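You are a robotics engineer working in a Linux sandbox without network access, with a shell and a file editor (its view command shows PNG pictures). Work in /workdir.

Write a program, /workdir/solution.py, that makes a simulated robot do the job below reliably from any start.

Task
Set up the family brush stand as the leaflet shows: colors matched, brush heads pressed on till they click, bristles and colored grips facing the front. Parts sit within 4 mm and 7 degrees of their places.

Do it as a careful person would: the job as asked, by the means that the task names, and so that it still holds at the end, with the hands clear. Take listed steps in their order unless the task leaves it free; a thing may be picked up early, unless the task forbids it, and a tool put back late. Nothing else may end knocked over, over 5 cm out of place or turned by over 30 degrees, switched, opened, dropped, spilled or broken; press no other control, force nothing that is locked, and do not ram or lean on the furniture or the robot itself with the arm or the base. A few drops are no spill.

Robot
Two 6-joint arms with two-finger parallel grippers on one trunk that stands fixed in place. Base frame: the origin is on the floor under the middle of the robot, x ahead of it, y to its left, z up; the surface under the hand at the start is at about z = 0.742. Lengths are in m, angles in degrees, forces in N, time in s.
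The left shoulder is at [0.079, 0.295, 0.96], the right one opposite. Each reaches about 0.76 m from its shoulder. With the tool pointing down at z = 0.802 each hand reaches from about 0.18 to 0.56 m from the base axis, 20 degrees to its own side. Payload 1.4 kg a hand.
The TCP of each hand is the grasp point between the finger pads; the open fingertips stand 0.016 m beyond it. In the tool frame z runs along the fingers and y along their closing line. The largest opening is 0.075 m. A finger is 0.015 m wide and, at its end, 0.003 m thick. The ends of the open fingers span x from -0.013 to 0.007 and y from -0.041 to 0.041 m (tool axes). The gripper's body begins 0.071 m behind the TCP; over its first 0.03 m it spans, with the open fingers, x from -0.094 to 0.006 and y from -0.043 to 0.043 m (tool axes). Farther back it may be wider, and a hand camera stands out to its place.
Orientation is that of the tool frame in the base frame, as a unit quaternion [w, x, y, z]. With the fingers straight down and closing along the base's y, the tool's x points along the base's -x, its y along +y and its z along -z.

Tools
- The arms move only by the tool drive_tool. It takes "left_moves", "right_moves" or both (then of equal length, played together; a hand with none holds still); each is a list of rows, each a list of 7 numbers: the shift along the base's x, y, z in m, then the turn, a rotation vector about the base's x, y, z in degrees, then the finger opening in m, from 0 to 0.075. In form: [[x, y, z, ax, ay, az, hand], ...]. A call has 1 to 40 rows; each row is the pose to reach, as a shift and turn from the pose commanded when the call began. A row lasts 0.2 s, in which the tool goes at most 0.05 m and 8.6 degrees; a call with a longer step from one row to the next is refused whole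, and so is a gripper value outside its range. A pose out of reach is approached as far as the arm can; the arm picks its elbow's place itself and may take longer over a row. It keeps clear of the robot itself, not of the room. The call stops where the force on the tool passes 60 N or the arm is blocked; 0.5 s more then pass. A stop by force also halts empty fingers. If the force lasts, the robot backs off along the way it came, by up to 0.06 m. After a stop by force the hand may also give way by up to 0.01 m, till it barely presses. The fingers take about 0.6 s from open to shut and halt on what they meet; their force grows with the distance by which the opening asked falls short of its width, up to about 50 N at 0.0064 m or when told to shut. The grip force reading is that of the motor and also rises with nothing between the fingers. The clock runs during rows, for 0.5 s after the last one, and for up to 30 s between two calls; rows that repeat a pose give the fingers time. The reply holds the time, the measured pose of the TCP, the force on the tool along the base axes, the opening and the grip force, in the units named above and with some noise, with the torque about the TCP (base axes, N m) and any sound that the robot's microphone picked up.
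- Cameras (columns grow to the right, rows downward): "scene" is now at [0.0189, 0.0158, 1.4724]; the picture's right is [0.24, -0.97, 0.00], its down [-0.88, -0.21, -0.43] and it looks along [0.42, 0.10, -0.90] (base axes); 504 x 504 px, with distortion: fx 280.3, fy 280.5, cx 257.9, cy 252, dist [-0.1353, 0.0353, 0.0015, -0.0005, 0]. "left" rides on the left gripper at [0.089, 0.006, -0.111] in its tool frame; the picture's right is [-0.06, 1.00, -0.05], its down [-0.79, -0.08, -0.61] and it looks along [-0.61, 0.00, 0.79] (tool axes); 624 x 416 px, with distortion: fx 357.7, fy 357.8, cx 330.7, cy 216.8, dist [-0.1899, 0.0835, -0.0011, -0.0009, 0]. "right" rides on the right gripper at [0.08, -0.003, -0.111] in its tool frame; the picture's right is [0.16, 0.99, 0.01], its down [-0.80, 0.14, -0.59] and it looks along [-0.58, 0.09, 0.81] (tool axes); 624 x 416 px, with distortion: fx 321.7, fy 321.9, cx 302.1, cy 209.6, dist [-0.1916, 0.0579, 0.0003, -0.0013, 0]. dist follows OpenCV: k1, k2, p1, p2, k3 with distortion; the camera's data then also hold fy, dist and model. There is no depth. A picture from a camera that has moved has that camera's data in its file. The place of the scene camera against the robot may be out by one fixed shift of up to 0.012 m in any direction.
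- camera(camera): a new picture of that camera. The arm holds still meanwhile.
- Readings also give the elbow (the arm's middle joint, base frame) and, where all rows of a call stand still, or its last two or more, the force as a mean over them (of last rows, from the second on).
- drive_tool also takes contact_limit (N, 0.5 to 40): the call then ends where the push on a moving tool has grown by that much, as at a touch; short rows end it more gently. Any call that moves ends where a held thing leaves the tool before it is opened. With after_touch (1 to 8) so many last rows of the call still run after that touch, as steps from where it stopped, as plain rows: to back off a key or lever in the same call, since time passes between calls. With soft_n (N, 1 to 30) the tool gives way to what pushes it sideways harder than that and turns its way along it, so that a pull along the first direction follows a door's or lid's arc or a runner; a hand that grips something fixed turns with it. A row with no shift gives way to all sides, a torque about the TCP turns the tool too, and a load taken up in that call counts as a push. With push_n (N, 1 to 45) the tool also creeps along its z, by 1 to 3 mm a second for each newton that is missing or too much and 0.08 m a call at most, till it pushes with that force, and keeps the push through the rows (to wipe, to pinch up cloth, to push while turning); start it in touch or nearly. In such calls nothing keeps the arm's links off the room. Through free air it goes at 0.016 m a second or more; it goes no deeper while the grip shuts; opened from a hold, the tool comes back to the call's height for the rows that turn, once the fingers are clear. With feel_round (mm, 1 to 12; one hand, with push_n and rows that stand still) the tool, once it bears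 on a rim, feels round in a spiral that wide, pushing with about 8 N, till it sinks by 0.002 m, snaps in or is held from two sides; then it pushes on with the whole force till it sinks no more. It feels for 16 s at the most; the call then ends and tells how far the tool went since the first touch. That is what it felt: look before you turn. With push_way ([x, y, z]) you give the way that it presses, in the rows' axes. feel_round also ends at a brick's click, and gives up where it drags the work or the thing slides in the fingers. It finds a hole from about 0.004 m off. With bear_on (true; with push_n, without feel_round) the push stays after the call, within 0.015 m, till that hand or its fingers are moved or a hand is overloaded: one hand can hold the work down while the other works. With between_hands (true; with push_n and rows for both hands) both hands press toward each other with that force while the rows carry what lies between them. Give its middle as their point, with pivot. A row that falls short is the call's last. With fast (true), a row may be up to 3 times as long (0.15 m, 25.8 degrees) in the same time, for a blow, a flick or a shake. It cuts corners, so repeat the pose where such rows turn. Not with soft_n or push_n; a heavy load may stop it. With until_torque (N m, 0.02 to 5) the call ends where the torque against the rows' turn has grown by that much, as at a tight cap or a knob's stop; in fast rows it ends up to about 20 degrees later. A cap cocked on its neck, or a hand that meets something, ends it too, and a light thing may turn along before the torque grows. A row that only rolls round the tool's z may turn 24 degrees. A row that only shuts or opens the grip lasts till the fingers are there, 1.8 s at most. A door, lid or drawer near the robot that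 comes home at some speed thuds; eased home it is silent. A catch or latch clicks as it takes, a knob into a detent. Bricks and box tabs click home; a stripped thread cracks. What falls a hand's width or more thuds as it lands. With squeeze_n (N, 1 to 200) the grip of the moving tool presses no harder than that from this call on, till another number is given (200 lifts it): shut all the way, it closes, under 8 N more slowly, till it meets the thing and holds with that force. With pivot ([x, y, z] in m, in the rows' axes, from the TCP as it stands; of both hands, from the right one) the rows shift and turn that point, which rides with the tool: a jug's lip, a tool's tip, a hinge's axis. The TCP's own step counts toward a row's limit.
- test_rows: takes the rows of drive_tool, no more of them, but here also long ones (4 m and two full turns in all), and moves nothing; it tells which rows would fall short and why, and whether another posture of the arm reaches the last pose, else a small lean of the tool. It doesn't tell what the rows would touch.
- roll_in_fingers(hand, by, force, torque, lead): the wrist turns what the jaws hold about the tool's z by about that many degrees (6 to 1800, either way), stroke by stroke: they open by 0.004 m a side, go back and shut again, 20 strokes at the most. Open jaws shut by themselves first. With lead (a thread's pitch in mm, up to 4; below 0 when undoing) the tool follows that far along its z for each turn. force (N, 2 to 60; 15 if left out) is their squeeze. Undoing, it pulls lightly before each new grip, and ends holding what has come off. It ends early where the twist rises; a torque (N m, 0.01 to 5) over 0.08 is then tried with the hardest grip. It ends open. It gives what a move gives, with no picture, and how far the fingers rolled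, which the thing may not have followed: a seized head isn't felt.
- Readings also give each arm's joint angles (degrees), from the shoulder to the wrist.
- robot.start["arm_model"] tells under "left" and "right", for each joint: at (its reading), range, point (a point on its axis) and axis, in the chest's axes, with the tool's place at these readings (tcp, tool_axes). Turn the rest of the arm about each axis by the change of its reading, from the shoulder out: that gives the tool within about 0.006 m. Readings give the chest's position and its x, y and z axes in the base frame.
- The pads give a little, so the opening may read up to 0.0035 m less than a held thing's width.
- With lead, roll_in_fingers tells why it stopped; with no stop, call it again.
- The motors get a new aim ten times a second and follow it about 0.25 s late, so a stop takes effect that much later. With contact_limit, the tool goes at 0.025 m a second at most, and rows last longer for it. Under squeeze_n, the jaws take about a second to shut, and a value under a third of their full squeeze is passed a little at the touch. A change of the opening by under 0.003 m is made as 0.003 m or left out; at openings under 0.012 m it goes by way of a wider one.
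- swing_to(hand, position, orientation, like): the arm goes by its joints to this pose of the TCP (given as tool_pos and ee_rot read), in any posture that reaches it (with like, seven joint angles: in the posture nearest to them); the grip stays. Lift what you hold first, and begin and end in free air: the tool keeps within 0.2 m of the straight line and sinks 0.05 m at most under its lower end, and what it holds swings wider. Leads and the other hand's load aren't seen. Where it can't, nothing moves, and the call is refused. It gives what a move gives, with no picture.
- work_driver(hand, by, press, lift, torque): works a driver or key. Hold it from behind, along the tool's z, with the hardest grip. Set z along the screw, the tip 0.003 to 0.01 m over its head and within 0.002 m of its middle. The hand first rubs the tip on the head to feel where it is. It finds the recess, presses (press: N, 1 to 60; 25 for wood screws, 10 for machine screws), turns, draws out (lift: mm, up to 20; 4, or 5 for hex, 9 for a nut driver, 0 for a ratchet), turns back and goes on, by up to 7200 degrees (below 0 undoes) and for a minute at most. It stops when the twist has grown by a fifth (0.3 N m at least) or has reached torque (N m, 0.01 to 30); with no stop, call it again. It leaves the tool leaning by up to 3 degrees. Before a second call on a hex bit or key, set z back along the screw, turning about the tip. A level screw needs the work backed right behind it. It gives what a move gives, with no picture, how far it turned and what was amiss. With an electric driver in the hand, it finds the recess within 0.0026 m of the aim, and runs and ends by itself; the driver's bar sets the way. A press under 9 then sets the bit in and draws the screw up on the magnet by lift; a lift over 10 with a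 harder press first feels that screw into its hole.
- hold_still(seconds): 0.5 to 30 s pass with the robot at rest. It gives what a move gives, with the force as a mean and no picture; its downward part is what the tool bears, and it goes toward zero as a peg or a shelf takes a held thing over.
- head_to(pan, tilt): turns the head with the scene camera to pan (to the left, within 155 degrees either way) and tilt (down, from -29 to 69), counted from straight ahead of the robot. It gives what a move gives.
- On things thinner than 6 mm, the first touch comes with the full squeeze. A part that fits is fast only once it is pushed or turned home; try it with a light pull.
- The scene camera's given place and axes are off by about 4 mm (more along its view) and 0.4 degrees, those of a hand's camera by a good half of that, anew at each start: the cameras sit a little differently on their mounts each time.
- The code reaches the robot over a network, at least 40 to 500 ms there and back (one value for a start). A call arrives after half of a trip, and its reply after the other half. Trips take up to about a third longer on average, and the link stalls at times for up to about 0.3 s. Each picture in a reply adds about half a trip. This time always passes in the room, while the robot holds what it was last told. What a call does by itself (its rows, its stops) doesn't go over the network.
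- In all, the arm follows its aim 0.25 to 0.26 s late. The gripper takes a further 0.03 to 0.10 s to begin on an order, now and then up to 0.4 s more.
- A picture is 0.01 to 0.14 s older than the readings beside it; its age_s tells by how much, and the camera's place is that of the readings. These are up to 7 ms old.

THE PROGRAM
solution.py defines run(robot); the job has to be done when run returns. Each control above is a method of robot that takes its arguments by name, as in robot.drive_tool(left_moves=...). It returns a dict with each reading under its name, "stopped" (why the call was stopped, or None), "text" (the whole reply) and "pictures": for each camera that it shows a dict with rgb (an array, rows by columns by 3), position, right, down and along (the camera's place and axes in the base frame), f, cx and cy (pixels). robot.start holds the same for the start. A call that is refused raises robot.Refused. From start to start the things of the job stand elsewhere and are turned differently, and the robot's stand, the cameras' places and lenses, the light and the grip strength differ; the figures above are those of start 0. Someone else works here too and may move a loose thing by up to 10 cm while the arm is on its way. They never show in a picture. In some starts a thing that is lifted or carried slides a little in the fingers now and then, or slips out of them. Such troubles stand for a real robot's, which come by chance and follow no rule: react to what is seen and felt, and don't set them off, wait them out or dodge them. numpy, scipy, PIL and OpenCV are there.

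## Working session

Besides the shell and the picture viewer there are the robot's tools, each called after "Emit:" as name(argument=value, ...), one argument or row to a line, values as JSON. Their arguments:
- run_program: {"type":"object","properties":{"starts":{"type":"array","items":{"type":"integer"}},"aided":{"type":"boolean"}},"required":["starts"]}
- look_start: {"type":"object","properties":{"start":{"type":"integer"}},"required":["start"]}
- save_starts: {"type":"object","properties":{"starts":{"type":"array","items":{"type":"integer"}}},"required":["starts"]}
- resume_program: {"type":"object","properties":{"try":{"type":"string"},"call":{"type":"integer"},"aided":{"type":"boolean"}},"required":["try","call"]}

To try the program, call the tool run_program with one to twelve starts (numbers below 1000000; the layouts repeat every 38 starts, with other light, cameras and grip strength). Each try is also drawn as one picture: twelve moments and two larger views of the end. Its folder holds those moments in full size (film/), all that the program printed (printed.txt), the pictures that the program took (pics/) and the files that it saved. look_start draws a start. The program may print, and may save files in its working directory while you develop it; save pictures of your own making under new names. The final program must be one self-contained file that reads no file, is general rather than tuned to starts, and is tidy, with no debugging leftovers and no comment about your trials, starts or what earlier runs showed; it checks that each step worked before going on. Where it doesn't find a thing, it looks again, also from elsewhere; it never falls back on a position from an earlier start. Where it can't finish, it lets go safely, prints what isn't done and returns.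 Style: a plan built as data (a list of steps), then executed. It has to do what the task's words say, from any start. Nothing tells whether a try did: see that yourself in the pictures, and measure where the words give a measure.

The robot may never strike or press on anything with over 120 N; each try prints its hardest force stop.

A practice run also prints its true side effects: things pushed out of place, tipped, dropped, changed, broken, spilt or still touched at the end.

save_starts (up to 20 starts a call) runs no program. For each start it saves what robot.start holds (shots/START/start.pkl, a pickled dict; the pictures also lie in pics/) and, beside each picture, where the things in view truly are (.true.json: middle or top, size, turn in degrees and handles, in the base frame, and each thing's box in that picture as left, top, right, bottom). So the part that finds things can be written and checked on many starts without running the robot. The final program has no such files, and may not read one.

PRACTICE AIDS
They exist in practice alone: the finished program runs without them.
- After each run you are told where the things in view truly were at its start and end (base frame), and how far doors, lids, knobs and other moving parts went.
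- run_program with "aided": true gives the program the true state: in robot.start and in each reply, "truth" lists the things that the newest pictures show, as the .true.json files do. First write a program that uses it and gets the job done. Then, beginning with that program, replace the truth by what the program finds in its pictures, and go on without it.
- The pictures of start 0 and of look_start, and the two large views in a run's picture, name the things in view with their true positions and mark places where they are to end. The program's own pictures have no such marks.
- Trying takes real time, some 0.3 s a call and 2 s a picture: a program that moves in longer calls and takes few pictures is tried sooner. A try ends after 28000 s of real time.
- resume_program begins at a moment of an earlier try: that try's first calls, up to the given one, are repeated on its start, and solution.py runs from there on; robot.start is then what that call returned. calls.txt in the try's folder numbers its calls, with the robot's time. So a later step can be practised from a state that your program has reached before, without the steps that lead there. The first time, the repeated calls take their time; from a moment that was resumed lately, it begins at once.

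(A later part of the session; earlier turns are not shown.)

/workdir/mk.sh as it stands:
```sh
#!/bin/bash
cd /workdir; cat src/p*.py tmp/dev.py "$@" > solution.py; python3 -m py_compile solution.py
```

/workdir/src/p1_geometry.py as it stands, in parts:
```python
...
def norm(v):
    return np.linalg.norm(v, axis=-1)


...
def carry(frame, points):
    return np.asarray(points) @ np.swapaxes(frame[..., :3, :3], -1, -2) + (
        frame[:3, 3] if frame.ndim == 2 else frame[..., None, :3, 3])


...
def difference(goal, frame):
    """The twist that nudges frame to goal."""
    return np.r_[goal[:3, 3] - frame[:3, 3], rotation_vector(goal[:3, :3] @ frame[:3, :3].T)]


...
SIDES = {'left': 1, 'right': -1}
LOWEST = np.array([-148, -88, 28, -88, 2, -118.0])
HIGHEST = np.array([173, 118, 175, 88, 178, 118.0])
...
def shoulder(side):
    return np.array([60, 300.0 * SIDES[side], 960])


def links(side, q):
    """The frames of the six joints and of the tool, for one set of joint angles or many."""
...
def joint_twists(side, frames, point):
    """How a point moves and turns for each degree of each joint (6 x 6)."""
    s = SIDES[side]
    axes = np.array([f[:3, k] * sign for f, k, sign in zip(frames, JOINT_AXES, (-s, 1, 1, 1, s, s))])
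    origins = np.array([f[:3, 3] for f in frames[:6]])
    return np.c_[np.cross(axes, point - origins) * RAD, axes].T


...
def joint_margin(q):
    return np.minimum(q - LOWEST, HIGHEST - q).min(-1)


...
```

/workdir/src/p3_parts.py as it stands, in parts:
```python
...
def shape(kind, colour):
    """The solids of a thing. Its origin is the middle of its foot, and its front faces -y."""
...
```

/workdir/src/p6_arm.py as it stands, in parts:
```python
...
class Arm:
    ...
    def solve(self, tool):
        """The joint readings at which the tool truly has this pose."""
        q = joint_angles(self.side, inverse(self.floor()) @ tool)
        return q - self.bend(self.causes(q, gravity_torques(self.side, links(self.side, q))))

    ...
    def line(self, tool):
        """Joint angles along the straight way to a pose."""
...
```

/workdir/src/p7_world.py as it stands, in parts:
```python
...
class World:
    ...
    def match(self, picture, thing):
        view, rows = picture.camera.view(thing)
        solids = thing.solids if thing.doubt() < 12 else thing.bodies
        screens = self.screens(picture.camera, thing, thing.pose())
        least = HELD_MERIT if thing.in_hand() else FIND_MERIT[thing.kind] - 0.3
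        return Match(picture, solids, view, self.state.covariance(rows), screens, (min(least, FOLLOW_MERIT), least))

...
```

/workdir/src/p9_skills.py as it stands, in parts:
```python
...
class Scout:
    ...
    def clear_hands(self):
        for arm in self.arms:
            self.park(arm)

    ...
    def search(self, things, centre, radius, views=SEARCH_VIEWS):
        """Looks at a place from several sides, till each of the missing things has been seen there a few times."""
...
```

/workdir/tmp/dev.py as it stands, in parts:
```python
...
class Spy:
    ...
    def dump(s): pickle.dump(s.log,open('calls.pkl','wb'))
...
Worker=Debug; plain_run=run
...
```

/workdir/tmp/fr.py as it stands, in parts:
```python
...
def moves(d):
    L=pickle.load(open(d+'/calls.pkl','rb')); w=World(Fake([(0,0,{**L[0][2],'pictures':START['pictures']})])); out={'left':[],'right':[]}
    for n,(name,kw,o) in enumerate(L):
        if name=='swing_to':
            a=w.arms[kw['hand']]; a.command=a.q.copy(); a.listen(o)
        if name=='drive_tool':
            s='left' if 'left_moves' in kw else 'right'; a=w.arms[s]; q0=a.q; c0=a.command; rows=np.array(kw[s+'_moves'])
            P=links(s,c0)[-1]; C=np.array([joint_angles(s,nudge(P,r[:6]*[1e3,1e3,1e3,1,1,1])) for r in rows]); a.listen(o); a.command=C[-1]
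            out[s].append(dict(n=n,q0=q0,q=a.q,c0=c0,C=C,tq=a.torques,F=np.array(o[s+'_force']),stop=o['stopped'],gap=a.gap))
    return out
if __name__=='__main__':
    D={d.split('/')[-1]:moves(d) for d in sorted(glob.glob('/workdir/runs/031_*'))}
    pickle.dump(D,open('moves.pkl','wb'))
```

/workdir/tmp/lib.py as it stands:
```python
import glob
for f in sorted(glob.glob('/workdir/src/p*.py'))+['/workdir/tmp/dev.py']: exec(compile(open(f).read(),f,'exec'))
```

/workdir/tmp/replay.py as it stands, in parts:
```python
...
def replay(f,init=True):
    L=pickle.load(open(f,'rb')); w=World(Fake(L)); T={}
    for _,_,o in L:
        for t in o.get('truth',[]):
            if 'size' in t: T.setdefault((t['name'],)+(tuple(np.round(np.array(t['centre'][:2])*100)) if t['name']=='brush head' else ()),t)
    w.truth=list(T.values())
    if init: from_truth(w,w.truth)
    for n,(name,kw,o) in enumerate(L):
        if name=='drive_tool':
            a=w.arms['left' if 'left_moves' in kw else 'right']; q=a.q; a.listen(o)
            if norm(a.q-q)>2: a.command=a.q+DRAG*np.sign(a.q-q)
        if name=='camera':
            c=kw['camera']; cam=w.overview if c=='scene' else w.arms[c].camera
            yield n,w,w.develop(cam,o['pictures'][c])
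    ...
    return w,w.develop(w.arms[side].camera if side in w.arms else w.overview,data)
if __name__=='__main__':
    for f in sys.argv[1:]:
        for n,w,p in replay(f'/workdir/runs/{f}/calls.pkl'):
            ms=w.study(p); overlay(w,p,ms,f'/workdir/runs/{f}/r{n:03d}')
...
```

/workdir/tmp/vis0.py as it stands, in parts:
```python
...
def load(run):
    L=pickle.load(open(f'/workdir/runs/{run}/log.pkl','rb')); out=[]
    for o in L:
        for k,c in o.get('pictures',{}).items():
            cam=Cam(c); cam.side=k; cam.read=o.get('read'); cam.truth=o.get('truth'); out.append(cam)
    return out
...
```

View /workdir/tmp/a.png

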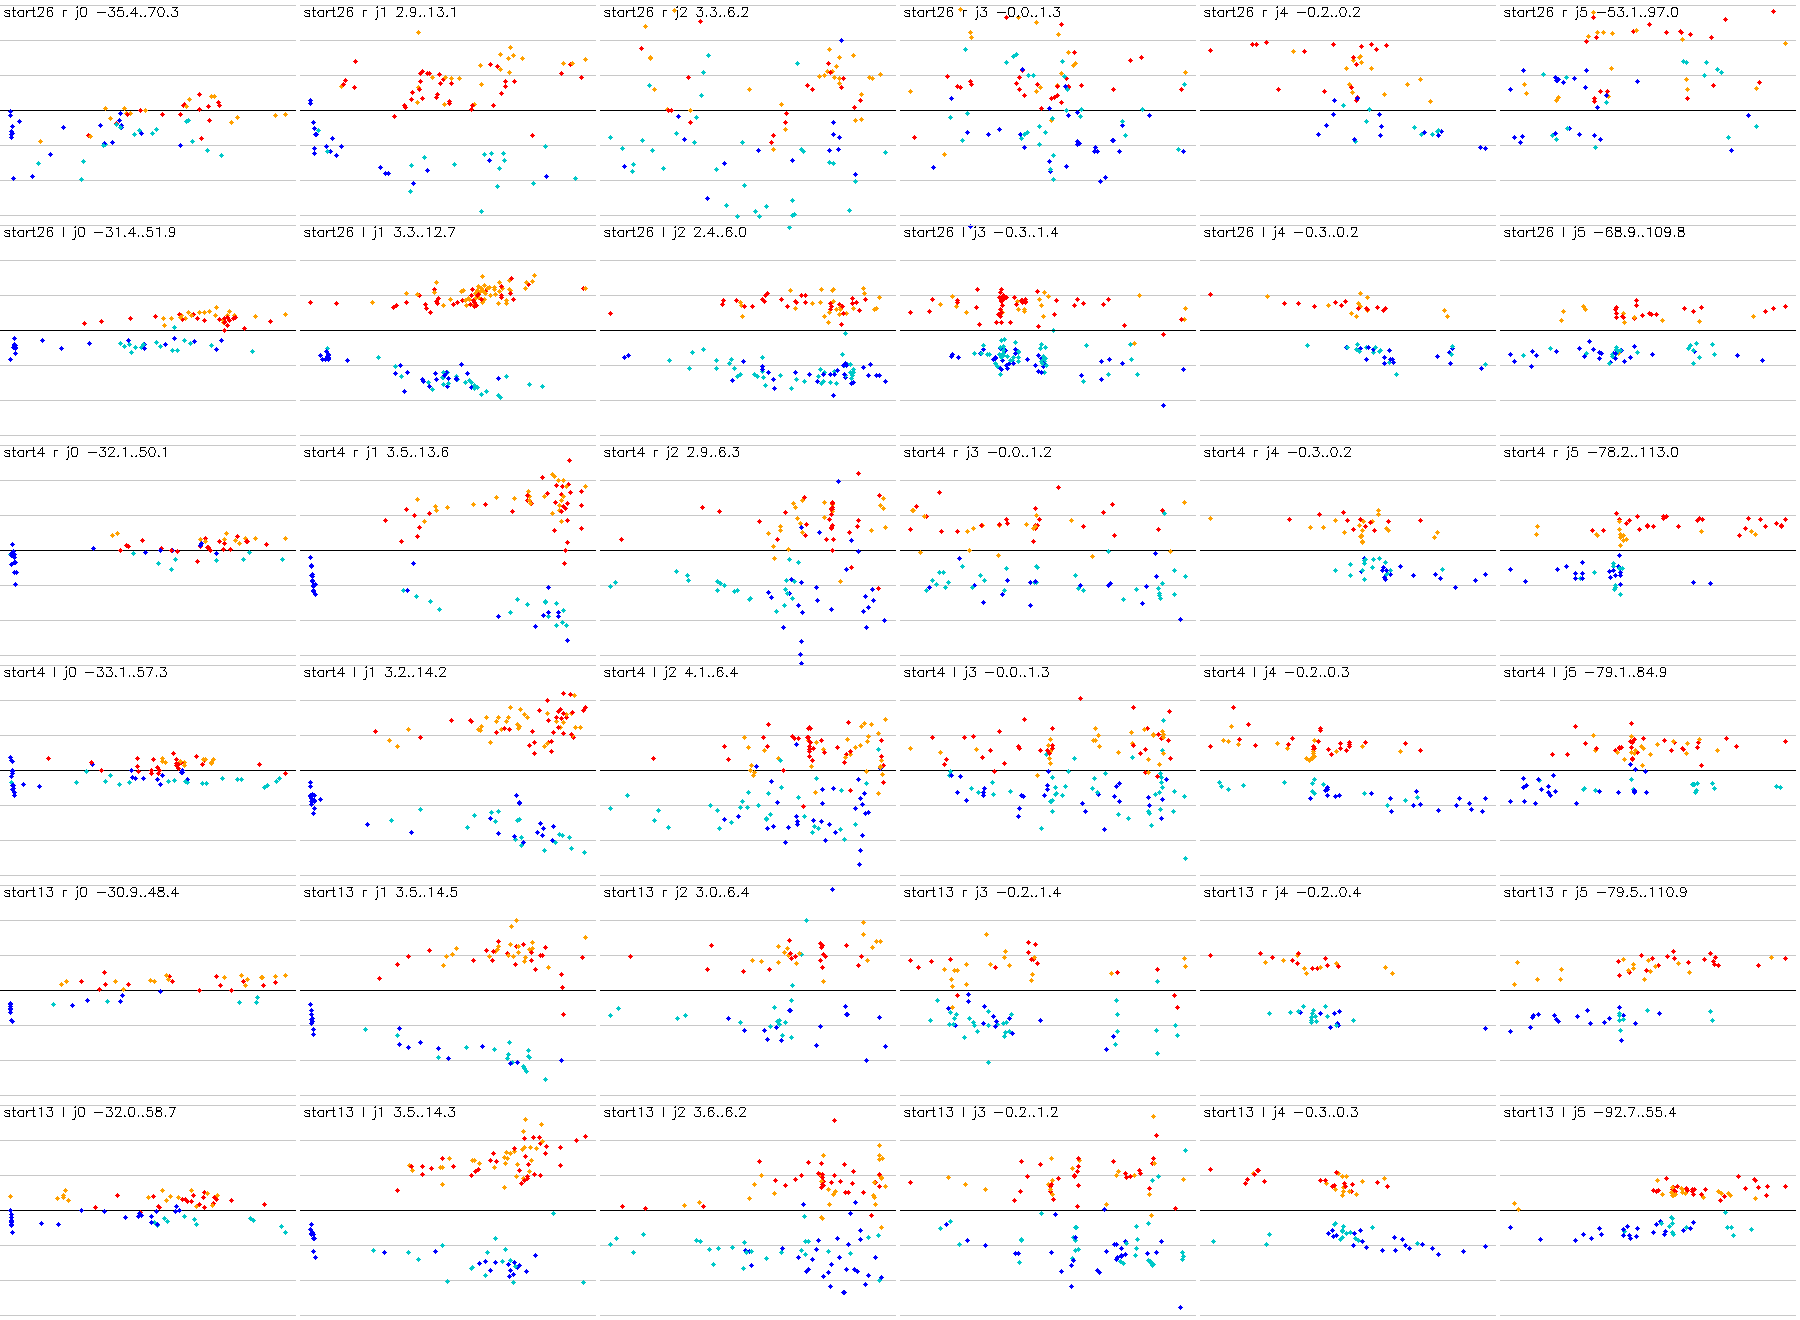

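```bash
cd /workdir/tmp && grep -n "stopped" ../runs/031_*/out.txt | cut -c1-170 | head -20; cat > fr3.py <<'E'
from replay import *
D=pickle.load(open('moves.pkl','rb'))
def rowsof(s,m):
    C=m['C']
    if len(C)<6 or m['stop'] or norm(C[-1]-C[-3])>1e-3 or norm(m['F'])>5: return
    ls=links(s,C[-1]); T=ls[-1]; Ji=np.linalg.inv(joint_twists(s,ls,T[:3,3])); B=np.eye(6); B[3:,3:]=T[:3,:3]; A=Ji@B
    for j in range(6):
        v=C[-3,j]-C[-5,j]
        if abs(v)<0.3 or (m['q'][j]-m['q0'][j])*np.sign(v)<0.5: continue
        e=np.eye(6)[j]; sg=np.sign(v)
        yield j,np.r_[A[j],sg*e,(sg*e*abs(m['tq'][j]))[1:4],(e*m['tq'][j])[1:4]],C[-1,j]-m['q'][j]
for k in D:
  for s in D[k]:
    R=[(m['n'],j,a,y) for m in D[k][s] for j,a,y in rowsof(s,m)]
    n,J,A,y=map(np.array,zip(*R))
    def fit(A,y):
        w=np.ones(len(y))
        for _ in range(8):
            x=np.linalg.solve(A.T@(w[:,None]*A)+1e-3*np.eye(A.shape[1]),A.T@(w*y)); r=y-A@x; w=1/(1+(r/.3)**2)
        return x,r
    x,r=fit(A,y)
    print(k[4:],s[0],'off',x[:6].round(1),'fr',x[6:12],'ld',x[12:15],'g',x[15:],'mad',np.array([np.median(abs(r[J==j]))*1.5 for j in range(6)]))
    if len(sys.argv)>1 and (k[9:]+s[0]) in sys.argv[1:]:
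        for a in range(0,len(y),45):
            z=slice(a,a+45); xx,rr=fit(A[z,:6],y[z]-A[z,6:]@x[6:]); print('     ',n[z][[0,-1]],xx.round(1),np.median(abs(rr)).round(2))
E
python3 fr3.py 26r 4l
```

```text
../runs/031_start37/out.txt:387:   ## stopped 711 stopped in row 17 (right hand): the arm was blocked; the commanded pose is now the measured one
../runs/031_start37/out.txt:389:   ## stopped 714 stopped in row 17 (right hand): the arm was blocked; the commanded pose is now the measured one
start1 l off [ 0.5  0.9  0.4 -0.  -0.2  0. ] fr [0.4  0.33 0.27 0.88 0.6  0.61] ld [0.1  0.13 0.07] g [-0.02 -0.02  0.13] mad [0.13 0.19 0.33 0.3  0.2  0.15]
start1 r off [-0.3 -0.3  0.3  0.1 -0.2  0.1] fr [0.19 0.09 0.88 0.73 0.69 0.72] ld [0.13 0.03 0.24] g [-0.01 -0.06  0.03] mad [0.14 0.16 0.2  0.27 0.2  0.2 ]
start13 l off [ 0.6 -0.4 -0.5  0.1 -0.   0. ] fr [ 0.32  0.31 -0.46  0.74  0.82  0.57] ld [0.11 0.27 0.46] g [-0.02 -0.03 -0.06] mad [0.17 0.27 0.34 0.35 0.25 0.17]
start13 r off [-0.6 -0.5  0.4  0.  -0.1  0. ] fr [0.31 0.33 0.41 0.69 0.73 0.76] ld [0.1  0.12 0.2 ] g [-0.02 -0.05 -0.02] mad [0.1  0.22 0.28 0.27 0.2  0.25]
start26 l off [ 0.2  0.1  0.3  0.  -0.   0. ] fr [0.41 0.3  0.64 0.73 0.68 0.58] ld [0.11 0.07 0.13] g [-0.03 -0.03 -0.2 ] mad [0.12 0.21 0.24 0.27 0.21 0.17]
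start26 r off [ 4.1 -2.5  3.1  0.9 -0.5  1.7] fr [0.4  0.71 0.02 0.54 0.77 0.64] ld [0.07 0.18 0.34] g [-0.05 -0.02  0.31] mad [0.4  0.41 0.56 0.44 0.32 0.5 ]
      [ 2 69] [ 0.5 -0.7 -0.6 -0.   0.1  0.1] 0.16
      [ 69 110] [ 0.3  0.2 -0.5 -0.  -0.1 -0.1] 0.08
      [110 294] [ 0.9 -1.4  0.3 -0.1 -0.1  0.1] 0.13
      [294 338] [-5.4 -4.5 -2.2  0.9  0.1  0.7] 0.13
      [338 475] [-5.1 -3.8 -1.4  0.5  0.1  0.9] 0.22
      [475 515] [ 5.3 -4.2  5.1  1.1 -0.8  1.9] 0.08
      [515 561] [ 5.3 -3.4  4.9  1.1 -0.9  1.9] 0.11
      [561 756] [ 4.8 -4.1  3.6  1.  -0.6  1.9] 0.09
      [756 811] [ 4.8 -3.5  3.6  1.  -0.6  1.8] 0.07
      [811 857] [ 5.2 -2.8  3.6  1.  -0.5  1.8] 0.17
      [857 901] [ 5.9 -3.8  3.9  1.1 -0.8  2.1] 0.13
start37 l off [-2.1 -0.8 -1.8  0.2  0.2 -0.1] fr [0.39 0.19 0.   0.72 0.74 0.52] ld [0.11 0.19 0.27] g [-0.02 -0.14  0.38] mad [0.26 0.34 0.45 0.5  0.46 0.3 ]
start37 r off [ 0.  -0.   0.1  0.  -0.   0.1] fr [0.28 0.35 0.11 0.82 0.68 0.63] ld [0.1  0.17 0.15] g [-0.02 -0.03 -0.03] mad [0.11 0.2  0.26 0.26 0.17 0.16]
start4 l off [ 0.7 -0.1  0.  -0.  -0.1 -0.1] fr [0.26 0.48 1.   0.52 0.68 0.59] ld [ 0.09 -0.02  0.26] g [-0.03 -0.02  0.11] mad [0.16 0.32 0.53 0.4  0.22 0.19]
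      [ 1 27] [ 1.  -0.   0.4  0.  -0.2 -0.1] 0.14
      [ 27 123] [ 0.6  0.5  0.1  0.2 -0.1  0. ] 0.14
      [123 183] [ 0.6  0.5 -0.3 -0.2 -0.1 -0.2] 0.19
      [183 247] [ 1.2 -0.3  0.1 -0.1 -0.2 -0. ] 0.12
      [247 320] [ 1.2  1.1  0.3  0.  -0.2 -0.1] 0.2
      [320 404] [ 1.1  0.5 -1.5 -0.1 -0.1 -0.1] 0.17
      [404 473] [ 1.7 -0.8 -0.4 -0.1 -0.1 -0.1] 0.14
      [473 530] [ 2.4  1.8  1.2 -0.2 -0.3 -0.2] 0.23
      [530 677] [ 0.4 -0.4  0.1 -0.  -0.  -0.1] 0.16
      [678 793] [ 1.8  0.6  0.8 -0.2 -0.2 -0.2] 0.18
      [793 891] [ 0.1  0.4 -1.2 -0.   0.1 -0.1] 0.13
      [896 944] [ 0.7 -0.7  0.9  0.1 -0.1  0. ] 0.13
      [944 970] [ 0.9 -0.4  0.2 -0.1 -0.1  0. ] 0.18
      [970 984] [ 0.3 -0.2  1.7 -0.1 -0.2  0. ] 0.2
start4 r off [-0.   0.  -0.5  0.1 -0.  -0. ] fr [ 0.2   0.4  -0.02  0.76  0.65  0.7 ] ld [0.1  0.2  0.13] g [-0.02 -0.06 -0.02] mad [0.19 0.32 0.49 0.31 0.21 0.28]
start6 l off [-0.3 -0.5 -0.2 -0.  -0.1  0.1] fr [0.33 0.32 0.1  0.63 0.75 0.71] ld [0.11 0.17 0.37] g [-0.02 -0.04 -0.  ] mad [0.22 0.25 0.31 0.2  0.14 0.21]
start6 r off [-0.5  0.3  0.2 -0.  -0.2 -0. ] fr [0.31 0.06 0.34 0.83 0.59 0.67] ld [ 0.13  0.15 -0.23] g [-0.01 -0.1   0.14] mad [0.21 0.33 0.28 0.22 0.29 0.17]
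```

```bash
cd /workdir/tmp && cat > tx.py <<'E'
from replay import *
import re,collections
for d in sorted(glob.glob('/workdir/runs/031_*')):
    L=pickle.load(open(d+'/calls.pkl','rb')); C=collections.defaultdict(list)
    for n,(name,kw,o) in enumerate(L):
        if name in('drive_tool','swing_to'):
            for l in o['text'].splitlines():
                if not re.match(r'(left_|right_|time_s|chest|head pan|heard)',l): C[name[:2]+' '+re.sub(r'-?[\d.]+','#',l)[:260]].append(n)
    for k,v in C.items(): print(d[-7:],len(v),v[:14],k)
E
python3 tx.py
```

```text
_start1 450 [1, 5, 7, 9, 11, 13, 15, 17, 19, 21, 35, 37, 39, 41] dr left joints allow a turn about the tool's z of: [#, #]
_start1 101 [2, 22, 24, 26, 28, 30, 32, 34, 122, 124, 126, 128, 130, 132] dr right joints allow a turn about the tool's z of: [#, #]
start13 319 [1, 5, 7, 9, 11, 13, 15, 17, 33, 35, 37, 39, 40, 41] dr left joints allow a turn about the tool's z of: [#, #]
start13 233 [2, 18, 20, 22, 24, 26, 28, 30, 32, 85, 87, 89, 91, 92] dr right joints allow a turn about the tool's z of: [#, #]
start26 424 [1, 5, 7, 9, 11, 13, 15, 17, 29, 31, 33, 35, 36, 37] dr left joints allow a turn about the tool's z of: [#, #]
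start26 324 [2, 18, 20, 22, 24, 26, 28, 69, 71, 73, 75, 76, 78, 80] dr right joints allow a turn about the tool's z of: [#, #]
start26 5 [294, 892, 893, 895, 896] dr right hand out of reach, approached as far as the arm can: row # (row #: the arm would meet the robot's body; short by # m and # degrees)
start26 1 [457] dr right hand out of reach, approached as far as the arm can: row # (row #: joint # at its end (# is at the shoulder); short by # m and # degrees)
start26 1 [459] dr right hand out of reach, approached as far as the arm can: row # (row #: the arm can't take that pose from this posture; short by # m and # degrees)
start37 171 [1, 5, 7, 9, 11, 13, 15, 17, 33, 35, 37, 39, 40, 42] dr left joints allow a turn about the tool's z of: [#, #]
start37 380 [2, 18, 20, 22, 24, 26, 28, 30, 32, 59, 61, 63, 65, 66] dr right joints allow a turn about the tool's z of: [#, #]
start37 88 [711, 714, 717, 718, 719, 721, 723, 725, 727, 729, 731, 732, 733, 734] dr stops so far: #
start37 2 [711, 714] dr stopped in row # (right hand): the arm was blocked; the commanded pose is now the measured one
start37 2 [712, 715] sw stops so far: #
_start4 415 [1, 5, 7, 9, 11, 13, 15, 17, 27, 29, 31, 33, 34, 35] dr left joints allow a turn about the tool's z of: [#, #]
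_start4 261 [2, 18, 20, 22, 24, 26, 67, 69, 71, 73, 74, 75, 77, 79] dr right joints allow a turn about the tool's z of: [#, #]
_start6 330 [1, 5, 7, 9, 11, 13, 15, 17, 19, 29, 31, 33, 35, 36] dr left joints allow a turn about the tool's z of: [#, #]
_start6 21 [2, 20, 22, 24, 26, 28, 358, 360, 406, 408, 410, 454, 456, 458] dr right joints allow a turn about the tool's z of: [#, #]
```

```bash
cd /workdir/tmp && cat > tx2.py <<'E'
from replay import *
D=pickle.load(open('moves.pkl','rb')); L=pickle.load(open('/workdir/runs/031_start26/calls.pkl','rb'))
for m in D['031_start26']['right']:
    if m['n'] in (294,455,456,457,459,460,892,893,895,896):
        print(m['n'],len(m['C']),'c0',m['c0'].round(1),'C',m['C'][-1].round(1),'q',m['q'].round(1),links('right',m['C'][-1])[-1][:3,3].round(),[l[55:] for l in L[m['n']][2]['text'].splitlines() if 'reach' in l])
print(LOWEST,HIGHEST); print(L[0][2]['arm_model']['right'])
for d in sorted(glob.glob('/workdir/runs/0[12]*')):
    try: L=pickle.load(open(d+'/calls.pkl','rb'))
    except: continue
    for n,(name,kw,o) in enumerate(L):
        for l in o['text'].splitlines():
            if 'out of reach' in l: print(d[-12:],n,o.get(l.split()[0]+'_joint angles'),l[55:170])
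E
python3 tx2.py | cut -c1-900 | head -50; sed -n '/^LOWEST/,/^def gravity/p' ../src/p1_geometry.py
```

```text
294 20 c0 [ 45.4  14.6 115.    9.6  70.3 -22.4] C [-28.6  -1.8 164.4 -22.7  66.2 -30.8] q [-26.7  -0.6 162.6 -20.7  66.8 -30.1] [ 315. -386.  804.] ["an: row 18 (row 18: the arm would meet the robot's body; short by 0.007 m and 1.0 degrees)"]
455 4 c0 [43.6 46.8 42.4 67.4 84.5 -2.1] C [43.6 48.3 39.7 69.3 84.4 -2.2] q [43.6 52.1 31.  73.3 84.1 -2.7] [421.  64. 966.] []
456 4 c0 [43.6 48.3 39.7 69.3 84.4 -2.2] C [43.6 51.  34.6 72.8 84.3 -2.4] q [43.6 55.9 23.4 78.  84.  -3. ] [421.  64. 966.] []
457 4 c0 [43.6 51.  34.6 72.8 84.3 -2.4] C [43.6 54.8 27.3 77.5 84.2 -2.6] q [43.9 59.6 17.  81.2 84.  -2.8] [421.  64. 966.] ['an: row 3 (row 3: joint 4 at its end (1 is at the shoulder); short by 0.007 m and 1.0 degrees)']
459 4 c0 [43.6 54.8 27.3 77.5 84.2 -2.6] C [43.7 58.9 20.  80.1 84.1 -3.3] q [43.9 61.8 13.8 82.8 83.6 -4.2] [426.  69. 963.] ["an: row 3 (row 3: the arm can't take that pose from this posture; short by 0.025 m and 1.0 degrees)"]
460 4 c0 [43.7 58.9 20.  80.1 84.1 -3.3] C [43.4 60.6 20.  82.2 83.8 -1.5] q [43.8 61.6 19.6 80.7 83.4 -3.2] [420.  63. 947.] []
892 3 c0 [ 66.3  60.8  60.7  51.3 124.1  93.2] C [ 66.3  60.7  60.9  51.2 124.   93.1] q [ 66.7  60.8  62.   49.9 123.1  91.4] [322. 156. 777.] ["an: row 2 (row 2: the arm would meet the robot's body; short by 0.004 m and 1.0 degrees)"]
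893 3 c0 [ 66.3  60.7  60.9  51.2 124.   93.1] C [ 66.4  60.9  60.5  51.5 124.4  93.3] q [ 66.7  60.8  62.   50.4 123.   91.7] [322. 156. 778.] ["an: row 2 (row 2: the arm would meet the robot's body; short by 0.01 m and 2.0 degrees)"]
895 5 c0 [ 66.4  60.9  60.5  51.5 124.4  93.3] C [ 66.3  62.5  61.8  50.3 123.7  93.7] q [ 66.7  60.8  62.2  50.3 123.   91.7] [318. 150. 758.] ["an: row 1 (row 1: the arm would meet the robot's body; short by 0.014 m and 1.0 degrees)"]
896 5 c0 [ 66.3  62.5  61.8  50.3 123.7  93.7] C [ 66.5  62.9  62.   50.2 123.5  93.6] q [ 66.7  60.8  62.   50.5 123.   91.8] [315. 148. 753.] ["an: row 1 (row 1: the arm would meet the robot's body; short by 0.005 m and 0.0 degrees)"]
[-148.  -88.   28.  -88.    2. -118.] [173. 118. 175.  88. 178. 118.]
{'at': [28.77, 11.11, 0.0, 90.18, 78.52, 89.35, 28.07], 'range': [[-148.0, 173.0], [-88.0, 118.0], [0.0, 0.0], [2.0, 175.0], [-88.0, 88.0], [2.0, 178.0], [-118.0, 118.0]], 'point': [[0.06, -0.3, -0.0409], [0.0775, -0.2904, 0.0], [0.0775, -0.2904, 0.0], [0.1221, -0.2659, 0.2591], [0.343, -0.1446, 0.27], [0.3779, -0.1255, 0.1961], [0.3431, -0.1441, 0.1607]], 'axis': [[0.0, 0.0, 1.0], [-0.4813, 0.8766, 0.0], [0.0, 0.0, 0.0], [-0.4813, 0.8766, 0.0], [-0.4813, 0.8766, 0.0], [-0.8766, -0.4813, -0.0034], [-0.0025, 0.0116, -0.9999]], 'slides': [False, False, False, False, False, False, False], 'tcp': [0.2988, -0.1431, 0.0298], 'tool_axes': [[-0.9999, -0.0122, 0.0024], [-0.0122, 0.9999, 0.0116], [-0.0025, 0.0116, -0.9999]]}
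/024_start13 48 [-10.8, -23.0, 0.0, 134.1, 62.1, 88.1, -7.1] an: row 7 (row 7: the arm would meet the robot's body; short by 0.007 m and 4.0 degrees)
/024_start13 54 [-5.9, -2.5, 0.0, 118.4, 71.6, 84.2, -115.9] an: row 2 (row 2: joint 6 at its end (1 is at the shoulder); short by 0.007 m and 3.0 degrees)
/024_start13 56 [-5.9, -2.5, 0.0, 118.4, 71.6, 84.9, -116.8] an: row 1 (row 1: joint 6 at its end (1 is at the shoulder); short by 0.013 m and 7.0 degrees)
/024_start13 58 [-5.7, -2.5, 0.0, 118.4, 71.5, 85.3, -116.8] an: row 1 (row 1: joint 6 at its end (1 is at the shoulder); short by 0.025 m and 7.0 degrees)
/024_start13 67 [20.7, -23.0, 0.0, 136.6, 58.2, 93.2, 10.6] n: row 6 (row 6: the arm would meet the robot's body; short by 0.008 m and 4.0 degrees)
/024_start13 71 [48.0, 17.5, 0.0, 109.0, 77.1, 76.0, 115.7] n: row 6 (row 6: joint 6 at its end (1 is at the shoulder); short by 0.008 m and 3.0 degrees)
/024_start13 73 [49.5, 29.7, 0.0, 94.9, 77.9, 61.4, 117.3] n: row 3 (row 3: joint 6 at its end (1 is at the shoulder); short by 0.042 m and 7.0 degrees)
s/025_start6 75 [15.2, -29.1, 0.0, 139.2, 60.2, 94.8, 21.0] n: row 5 (row 5: the arm would meet the robot's body; short by 0.004 m and 2.0 degrees)
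s/025_start6 79 [38.5, 11.6, 0.0, 113.4, 68.3, 76.5, 114.7] n: row 4 (row 4: joint 6 at its end (1 is at the shoulder); short by 0.006 m and 2.0 degrees)
s/025_start6 87 [38.6, 15.7, 0.0, 112.3, 64.8, 72.5, 117.1] n: row 1 (row 1: joint 6 at its end (1 is at the shoulder); short by 0.011 m and 2.0 degrees)
s/025_start6 89 [40.2, 25.7, 0.0, 102.8, 58.6, 63.8, 117.3] n: row 2 (row 2: joint 6 at its end (1 is at the shoulder); short by 0.011 m and 1.0 degrees)
s/025_start6 91 [39.8, 27.2, 0.0, 101.2, 57.2, 61.5, 117.3] n: row 1 (row 1: joint 6 at its end (1 is at the shoulder); short by 0.025 m and 5.0 degrees)
s/025_start6 93 [39.8, 28.8, 0.0, 98.8, 57.1, 61.2, 117.3] n: row 1 (row 1: joint 6 at its end (1 is at the shoulder); short by 0.031 m and 3.0 degrees)
s/025_start6 95 [39.8, 28.8, 0.0, 98.8, 56.5, 60.5, 117.3] n: row 1 (row 1: joint 6 at its end (1 is at the shoulder); short by 0.013 m and 6.0 degrees)
s/025_start6 97 [39.7, 28.8, 0.0, 98.8, 56.4, 60.0, 117.3] n: row 1 (row 1: joint 6 at its end (1 is at the shoulder); short by 0.018 m and 7.0 degrees)
s/025_start6 99 [39.5, 28.8, 0.0, 98.8, 56.4, 59.7, 117.3] n: row 1 (row 1: joint 6 at its end (1 is at the shoulder); short by 0.018 m and 6.0 degrees)
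s/025_start6 107 [39.0, 33.5, 0.0, 96.8, 52.4, 56.9, 117.4] n: row 1 (row 1: joint 6 at its end (1 is at the shoulder); short by 0.011 m and 2.0 degrees)
s/025_start6 109 [39.0, 33.8, 0.0, 96.2, 51.2, 55.6, 117.3] n: row 1 (row 1: joint 6 at its end (1 is at the shoulder); short by 0.025 m and 6.0 degrees)
s/025_start6 111 [38.9, 34.4, 0.0, 95.8, 51.0, 55.1, 117.3] n: row 1 (row 1: joint 6 at its end (1 is at the shoulder); short by 0.025 m and 6.0 degrees)
s/025_start6 113 [38.9, 34.4, 0.0, 95.7, 50.6, 54.7, 117.3] n: row 1 (row 1: joint 6 at its end (1 is at the shoulder); short by 0.038 m and 6.0 degrees)
s/025_start6 121 [38.2, 39.2, 0.0, 91.5, 47.6, 52.4, 117.4] n: row 1 (row 1: joint 6 at its end (1 is at the shoulder); short by 0.01 m and 2.0 degrees)
s/025_start6 123 [38.3, 40.7, 0.0, 89.8, 46.1, 50.9, 117.4] n: row 1 (row 1: joint 6 at its end (1 is at the shoulder); short by 0.031 m and 4.0 degrees)
s/025_start6 125 [38.3, 41.3, 0.0, 89.3, 45.5, 50.6, 117.5] n: row 1 (row 1: joint 6 at its end (1 is at the shoulder); short by 0.038 m and 6.0 degrees)
s/025_start6 127 [38.3, 42.2, 0.0, 88.0, 45.5, 50.2, 117.5] n: row 1 (row 1: joint 6 at its end (1 is at the shoulder); short by 0.036 m and 3.0 degrees)
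s/026_start4 913 [36.2, 85.0, 0.0, 18.6, 36.0, 103.4, 12.5] n: row 4 (row 4: the arm is stretched; short by 0.004 m and 0.0 degrees)
s/026_start4 915 [36.3, 85.9, 0.0, 17.3, 36.8, 104.7, 11.6] n: row 4 (row 4: the arm is stretched; short by 0.012 m and 3.0 degrees)
s/026_start6 606 [54.5, 19.2, 0.0, 128.0, 26.7, 134.1, 81.5] n: row 7 (row 7: the arm would meet the robot's body; short by 0.005 m and 0.0 degrees)
s/026_start6 838 [7.4, -17.8, 0.0, 153.9, 23.8, 94.7, 18.5] n: row 3 (row 3: the arm would meet the robot's body; short by 0.006 m and 1.0 degrees)
s/026_start6 840 [35.3, 15.1, 0.0, 140.8, 15.7, 107.8, 75.9] n: row 11 (row 11: the arm would meet the robot's body; short by 0.023 m and 2.0 degrees)
s/026_start6 844 [2.6, -35.4, 0.0, 131.8, 77.0, 89.6, 6.2] n: row 14 (row 14: the arm would meet the robot's body; short by 0.01 m and 2.0 degrees)
s/026_start6 846 [41.1, -33.0, 0.0, 135.3, 77.6, 97.2, 73.9] n: row 7 (row 7: the arm would meet the robot's body; short by 0.003 m and 1.0 degrees)
s/026_start6 862 [38.0, 42.2, 0.0, 59.9, 86.2, 90.7, 9.7] n: row 1 (row 1: joint 4 at its end (1 is at the shoulder); short by 0.022 m and 3.0 degrees)
s/026_start6 870 [38.0, 43.1, 0.0, 58.7, 87.2, 90.6, 9.7] n: row 1 (row 1: joint 4 at its end (1 is at the shoulder); short by 0.027 m and 5.0 degrees)
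s/026_start6 872 [38.0, 43.1, 0.0, 58.5, 87.3, 90.6, 9.7] n: row 1 (row 1: joint 4 at its end (1 is at the shoulder); short by 0.027 m and 7.0 degrees)
s/026_start6 874 [38.0, 43.2, 0.0, 58.5, 87.3, 90.6, 9.7] n: row 1 (row 1: joint 4 at its end (1 is at the shoulder); short by 0.024 m and 4.0 degrees)
s/026_start6 876 [38.0, 43.4, 0.0, 58.0, 87.3, 90.6, 9.6] n: row 1 (row 1: joint 4 at its end (1 is at the shoulder); short by 0.037 m and 6.0 degrees)
s/026_start6 884 [38.0, 43.4, 0.0, 58.0, 87.4, 90.6, 9.6] n: row 1 (row 1: joint 4 at its end (1 is at the shoulder); short by 0.028 m and 5.0 degrees)
s/026_start6 886 [38.0, 43.5, 0.0, 57.8, 87.4, 90.6, 9.3] n: row 1 (row 1: joint 4 at its end (1 is at the shoulder); short by 0.02 m and 7.0 degrees)
LOWEST = np.array([-148, -88, 28, -88, 2, -118.0])
HIGHEST = np.array([173, 118, 175, 88, 178, 118.0])
FINGERS_DOWN = turn(1, 180)
WRIST_TO_TCP = shift(44, 0, 166.3)
JOINT_AXES = (2, 1, 1, 1, 0, 2)
LINK_MASSES = np.array([0, 1.4, 1.0, 0.45, 0.4, 0.75])


def shoulder(side):
    return np.array([60, 300.0 * SIDES[side], 960])


def links(side, q):
    """The frames of the six joints and of the tool, for one set of joint angles or many."""
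    s, q = SIDES[side], np.moveaxis(np.asarray(q, float), -1, 0)
    frames = [pose(shoulder(side)) @ turn(2, -s * q[0])]
    for step in (shift(20) @ turn(1, q[1]), shift(z=264) @ turn(1, q[2] - 90),
                 shift(245, 0, 60) @ turn(1, q[3] - 90), shift(z=-74) @ turn(0, s * (q[4] - 90)),
                 turn(2, s * q[5]), FINGERS_DOWN @ WRIST_TO_TCP):
        frames.append(frames[-1] @ step)
    return frames


def joint_twists(side, frames, point):
    """How a point moves and turns for each degree of each joint (6 x 6)."""
    s = SIDES[side]
    axes = np.array([f[:3, k] * sign for f, k, sign in zip(frames, JOINT_AXES, (-s, 1, 1, 1, s, s))])
    origins = np.array([f[:3, 3] for f in frames[:6]])
    return np.c_[np.cross(axes, point - origins) * RAD, axes].T


def gravity_torques(side, frames):
```

```bash
cd /workdir && sed -n '/^def gravity/,$p' src/p1_geometry.py && cat > tmp/x1.py <<'E'

def experiment(robot):
    Worker(robot); K.world.state.x[K.world.table_slot]=742; K.clear_hands(); R=np.random.default_rng(1); out=[]
    for it in range(260):
        a=K.arms[it%2]; P=links(a.side,a.command)[-1]
        while 1:
            q=R.uniform([-60,-40,30,-80,25,-116],[100,100,173,86,155,116]); T=links(a.side,q)[-1]
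            if 745<T[2,3]<1150 and T[2,2]<0.1 and T[0,3]>120 and norm(difference(T,P)[3:])<160: break
        Q=[q]
        while len(Q)<25:
            q=Q[-1]+R.normal(0,1,6)*[5,5,7,8,8,10]; T=links(a.side,q)[-1]
            if 745<T[2,3]<1150 and T[2,2]<0.1 and joint_margin(q)>1.5 and 20<q[4]<160: Q.append(q)
        rows=[[*map(float,difference(T,P)*[1e-3,1e-3,1e-3,1,1,1]),0.075] for T in links(a.side,Q)[-1]]
        try: o=robot.test_rows(**{a.side+'_moves':rows}); out.append((a.side,np.array(Q),o['text']))
        except robot.Refused as e: print('ref',e); continue
        if it<14: print(o['text'][:700],[k for k in o])
    pickle.dump(out,open('body.pkl','wb'))
E
./mk.sh tmp/x1.py && echo ok
```

```text
def gravity_torques(side, frames):
    s, torques = SIDES[side], []
    middles = [(a[..., :3, 3] + b[..., :3, 3]) / 2 for a, b in zip(frames, frames[1:])]
    for k, (frame, axis, sign) in enumerate(zip(frames, JOINT_AXES, (-s, 1, 1, 1, s, s))):
        moment = sum(mass * (middle - frame[..., :3, 3]) for mass, middle in zip(LINK_MASSES[k:], middles[k:]))
        torques.append(-9.81e-3 * sign * np.cross(frame[..., :3, axis], moment)[..., 2])
    return np.stack(torques, -1)


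def joint_angles(side, tool):
    """Inverse kinematics, for one pose or many. Out of reach, the elbow comes out as straight."""
    s, wrist = SIDES[side], tool @ inverse(WRIST_TO_TCP)
    way = wrist[..., :3, 3] - shoulder(side)
    azimuth = heading(way)
    m = turn(2, -azimuth) @ wrist @ FINGERS_DOWN
    pitch = np.arctan2(m[..., 0, 2], m[..., 2, 2])
    out = norm(way[..., :2]) + 74 * np.sin(pitch) - 20
    up = way[..., 2] + 74 * np.cos(pitch)
    upper, fore = 264, np.hypot(245, 60)
    bend = np.arccos(np.clip((out ** 2 + up ** 2 - upper ** 2 - fore ** 2) / (2 * upper * fore), -1, 1))
    q1 = (np.arctan2(out, up) - np.arctan2(fore * np.sin(bend), upper + fore * np.cos(bend))) / RAD
    q2 = (bend + np.arctan2(60, 245)) / RAD
    return np.stack([-s * azimuth, q1, q2, pitch / RAD + 180 - q1 - q2,
                     90 + s * np.arcsin(np.clip(-m[..., 1, 2], -1, 1)) / RAD,
                     s * np.arctan2(m[..., 1, 0], m[..., 1, 1]) / RAD], -1)


def joint_margin(q):
    return np.minimum(q - LOWEST, HIGHEST - q).min(-1)


def divide(side, start, end, distance, angle):
    """Even steps of the joints from start to end, in none of which the tool moves or turns farther than that."""
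    tools = links(side, np.linspace(start, end, 9))[-1]
    twists = np.array([difference(after, before) for before, after in zip(tools, tools[1:])])
    count = int(8 * max(norm(twists[:, :3]).max() / distance, norm(twists[:, 3:]).max() / angle)) + 1
    return list(np.linspace(start, end, count + 1)[1:])


def aim(azimuth, pitch):
    """The tool's axes with its fingers closing level, leaning forward by pitch."""
    return turn(2, azimuth) @ turn(1, -np.asarray(pitch)) @ FINGERS_DOWN

ok
```

Emit:
run_program(
  starts=[0],
  aided=true,
)

```text
start 0: the program ran to its end; ended at 95 s after 262 calls; force stops 0; side effects: none; picture: runs/032_start0/film.png
truly, at the start (base frame, m): family brush stand middle [0.48, 0.104, 0.763], turned -88.0 degrees; pink toothbrush handle middle [0.41, 0.433, 0.83], turned 68.0 degrees; pink ring middle [0.416, -0.157, 0.75], turned 30.0 degrees; blue toothbrush handle middle [0.417, 0.373, 0.83], turned 4.0 degrees; blue ring middle [0.455, -0.221, 0.75], turned 125.0 degrees; green toothbrush handle middle [0.423, 0.314, 0.83], turned 24.0 degrees; green ring middle [0.41, -0.222, 0.75], turned -144.0 degrees; floss box middle [0.35, 0.494, 0.765], turned -61.0 degrees; gray drip saucer middle [0.332, -0.185, 0.753], turned -151.0 degrees; yellow rinsing cup middle [0.312, 0.346, 0.786], turned 98.0 degrees; brush head middle [0.478, -0.116, 0.783], turned -92.0 degrees; brush head middle [0.476, -0.174, 0.783], turned -89.0 degrees; brush head middle [0.469, -0.257, 0.783], turned -103.0 degrees; handle tray middle [0.352, 0.366, 0.75], turned -84.0 degrees; brush head tray middle [0.399, -0.187, 0.754], turned -98.0 degrees; toothbrush leaflet middle [0.739, 0.13, 0.874], turned -80.0 degrees
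truly, at the end (base frame, m): family brush stand middle [0.48, 0.104, 0.763], turned -88.0 degrees; pink toothbrush handle middle [0.41, 0.433, 0.83], turned 68.0 degrees; pink ring middle [0.416, -0.157, 0.75], turned 30.0 degrees; blue toothbrush handle middle [0.417, 0.373, 0.83], turned 4.0 degrees; blue ring middle [0.455, -0.221, 0.75], turned 125.0 degrees; green toothbrush handle middle [0.423, 0.314, 0.83], turned 24.0 degrees; green ring middle [0.41, -0.222, 0.75], turned -144.0 degrees; floss box middle [0.35, 0.494, 0.765], turned -61.0 degrees; gray drip saucer middle [0.332, -0.185, 0.753], turned -151.0 degrees; yellow rinsing cup middle [0.312, 0.346, 0.786], turned 98.0 degrees; brush head middle [0.478, -0.116, 0.783], turned -92.0 degrees; brush head middle [0.476, -0.174, 0.783], turned -89.0 degrees; brush head middle [0.469, -0.257, 0.783], turned -103.0 degrees; handle tray middle [0.352, 0.366, 0.75], turned -84.0 degrees; brush head tray middle [0.399, -0.187, 0.754], turned -98.0 degrees; blue pajama top middle [0.516, 0.641, 0.771], its own corners (two of the hem, then the upper outer ends) [[0.54, 0.653, 0.754], [0.516, 0.659, 0.743], [0.445, 0.72, 0.743], [0.556, 0.545, 0.757]], the middle of its top edge [0.468, 0.616, 0.743], 22% lying open
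```

```bash
cd /workdir && cut -c1-420 runs/032_start0/out.txt | head -30
```

```text
every row is in reach ['stopped', 'text', 'every row is in reach', 'truth', 'pictures']
every row is in reach ['stopped', 'text', 'every row is in reach', 'truth', 'pictures']
every row is in reach ['stopped', 'text', 'every row is in reach', 'truth', 'pictures']
every row is in reach ['stopped', 'text', 'every row is in reach', 'truth', 'pictures']
every row is in reach ['stopped', 'text', 'every row is in reach', 'truth', 'pictures']
every row is in reach ['stopped', 'text', 'every row is in reach', 'truth', 'pictures']
left hand would fall short: row 14, 15, 16, 17 (row 14: the arm would meet the robot's body; short by 0.078 m and 33.0 degrees; another posture of the arm reaches the last pose) ['stopped', 'text', 'left hand would fall short', 'truth', 'pictures']
right hand would fall short: row 4, 5, 6, 10, 11, 12, 13, 14, 15, 16, 17, 18, 19, 20, 21, 22, 23, 24, 25 (row 4: the arm would meet the robot's body; short by 0.021 m and 17.0 degrees; another posture of the arm reaches the last pose) ['stopped', 'text', 'right hand would fall short', 'truth', 'pictures']
left hand would fall short: row 10, 11, 12, 13, 14, 15, 16, 17, 18, 19, 20, 21, 22, 24, 25 (row 10: the arm would meet the robot's body; short by 0.054 m and 16.0 degrees; no clear posture reaches the last pose from here; it does with the tool turned by [-2.0, 9.0, -12.0] degrees about the base axes) ['stopped', 'text', 'left hand would fall short', 'truth', 'pictures']
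every row is in reach ['stopped', 'text', 'every row is in reach', 'truth', 'pictures']
every row is in reach ['stopped', 'text', 'every row is in reach', 'truth', 'pictures']
right hand would fall short: row 8, 9, 10, 11, 12, 15, 19, 20, 24 (row 8: the arm would meet the robot's body; short by 0.041 m and 7.0 degrees; another posture of the arm reaches the last pose) ['stopped', 'text', 'right hand would fall short', 'truth', 'pictures']
every row is in reach ['stopped', 'text', 'every row is in reach', 'truth', 'pictures']
every row is in reach ['stopped', 'text', 'every row is in reach', 'truth', 'pictures']
ref row 21 goes too far
ref row 25 goes too far
```

```bash
cd /workdir/tmp && cat > bd.py <<'E'
from replay import *
import re
O=pickle.load(open('/workdir/runs/032_start0/body.pkl','rb')); Q=[];Y=[];S=[]
for s,q,t in O:
    m=re.search(r'short: row ([\d, ]+)\(row \d+: ([^;]+)',t); y=np.zeros(len(q),bool)
    if m:
        y[[int(k)-1 for k in m.group(1).split(',')]]=1
        if 'body' not in m.group(2): continue
    Q+=list(q);Y+=list(y);S+=[s]*len(q)
Q=np.array(Q);Y=np.array(Y);S=np.array(S)
if __name__=='__main__':
  print(len(Y),Y.mean())
  W=400; im=np.full((2*W,4*W,3),255,np.uint8)
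  for r,s in enumerate(('left','right')):
    q=Q[S==s]; y=Y[S==s]; ls=links(s,q); T=ls[-1]; wr=ls[4][:,:3,3]; cam=carry(T,np.array([[85,0,-115.]]))[:,0]
    for c,(a,b,n) in enumerate([(q[:,4],q[:,5],'q4,q5'),(q[:,3],q[:,5],'q3,q5'),(T[:,1,3],T[:,0,3],'y,x'),(norm((cam-shoulder(s))[:,:2]),cam[:,2],'cam r,z')]):
        for u,v,k in zip(a,b,y): cv2.circle(im,(c*W+int(10+(u-a.min())/np.ptp(a)*(W-20)),r*W+W-int(10+(v-b.min())/np.ptp(b)*(W-35))),1+int(k),(0,0,255) if k else (150,150,150),-1)
        cv2.putText(im,f'{n} {a.min():.0f}..{a.max():.0f}, {b.min():.0f}..{b.max():.0f}',(c*W+4,r*W+16),0,.5,(0,0,0))
  cv2.imwrite('a.png',im)
E
python3 bd.py
```

```text
6000 0.21933333333333332
```

View /workdir/tmp/a.png

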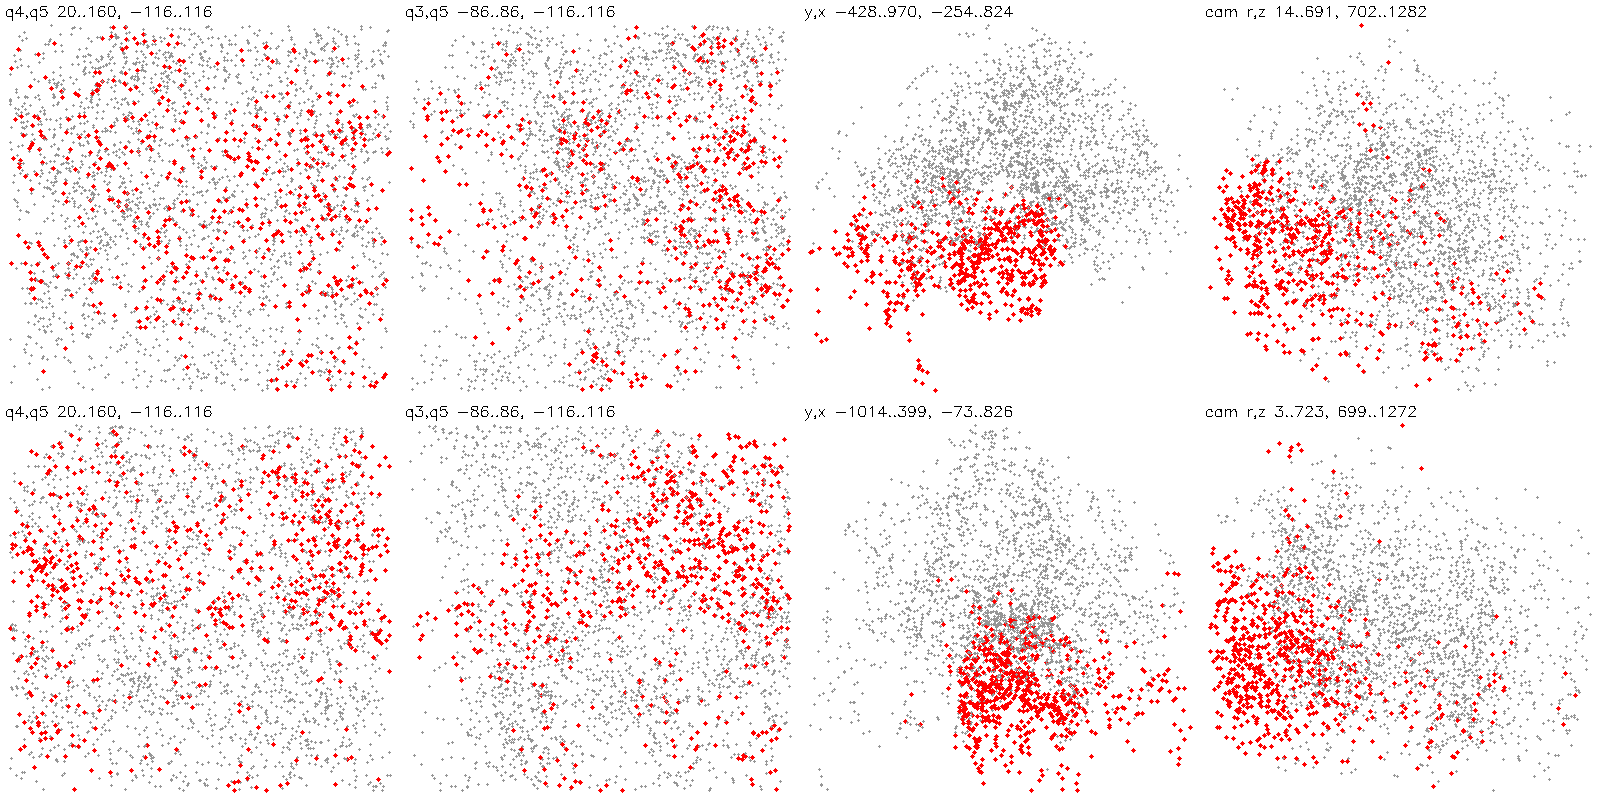

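```bash
cd /workdir/tmp && cat > bd2.py <<'E'
from bd import *
P=np.zeros((len(Q),4,3))
for s in SIDES:
    P[S==s]=carry(links(s,Q[S==s])[-1],np.array([[85,0,-115.],[0,0,10],[-44,0,-100],[-44,0,-200]]))*[1,SIDES[s],1]
im=np.full((1000,1800,3),255,np.uint8)
# free-space: all points of OK poses, in z slices
zs=[700,760,800,840,880,920,960,1020,1300]
for i in range(8):
    ox,oy=(i%2)*900+400,(i//2)*250+245
    for x in range(0,400,50): cv2.line(im,(ox-400,oy-int(x*.6)),(ox+480,oy-int(x*.6)),(220,220,220) if x%100 else (170,170,170))
    for y in range(-400,601,100): cv2.line(im,(ox+int(y*.75),oy),(ox+int(y*.75),oy-220),(220,220,220) if y else (0,0,0))
    for p,y in zip(P,Y):
        for k,v in enumerate(p):
            if zs[i]<v[2]<zs[i+1] and 0<v[0]<380 and -500<v[1]<620 and (not y or k==p[:,0].argmin()):
                cv2.circle(im,(ox+int(v[1]*.75),oy-int(v[0]*.6)),2,[(0,0,255),(0,140,255),(255,0,255),(255,0,255)][k] if y else [(0,130,0),(200,200,0),(150,150,150),(150,150,150)][k],-1)
    cv2.putText(im,f'z {zs[i]}-{zs[i+1]}',(ox-390,oy-10),0,.6,(0,0,0))
cv2.imwrite('a.png',im)
E
python3 bd2.py
```

```text
(no output)
```

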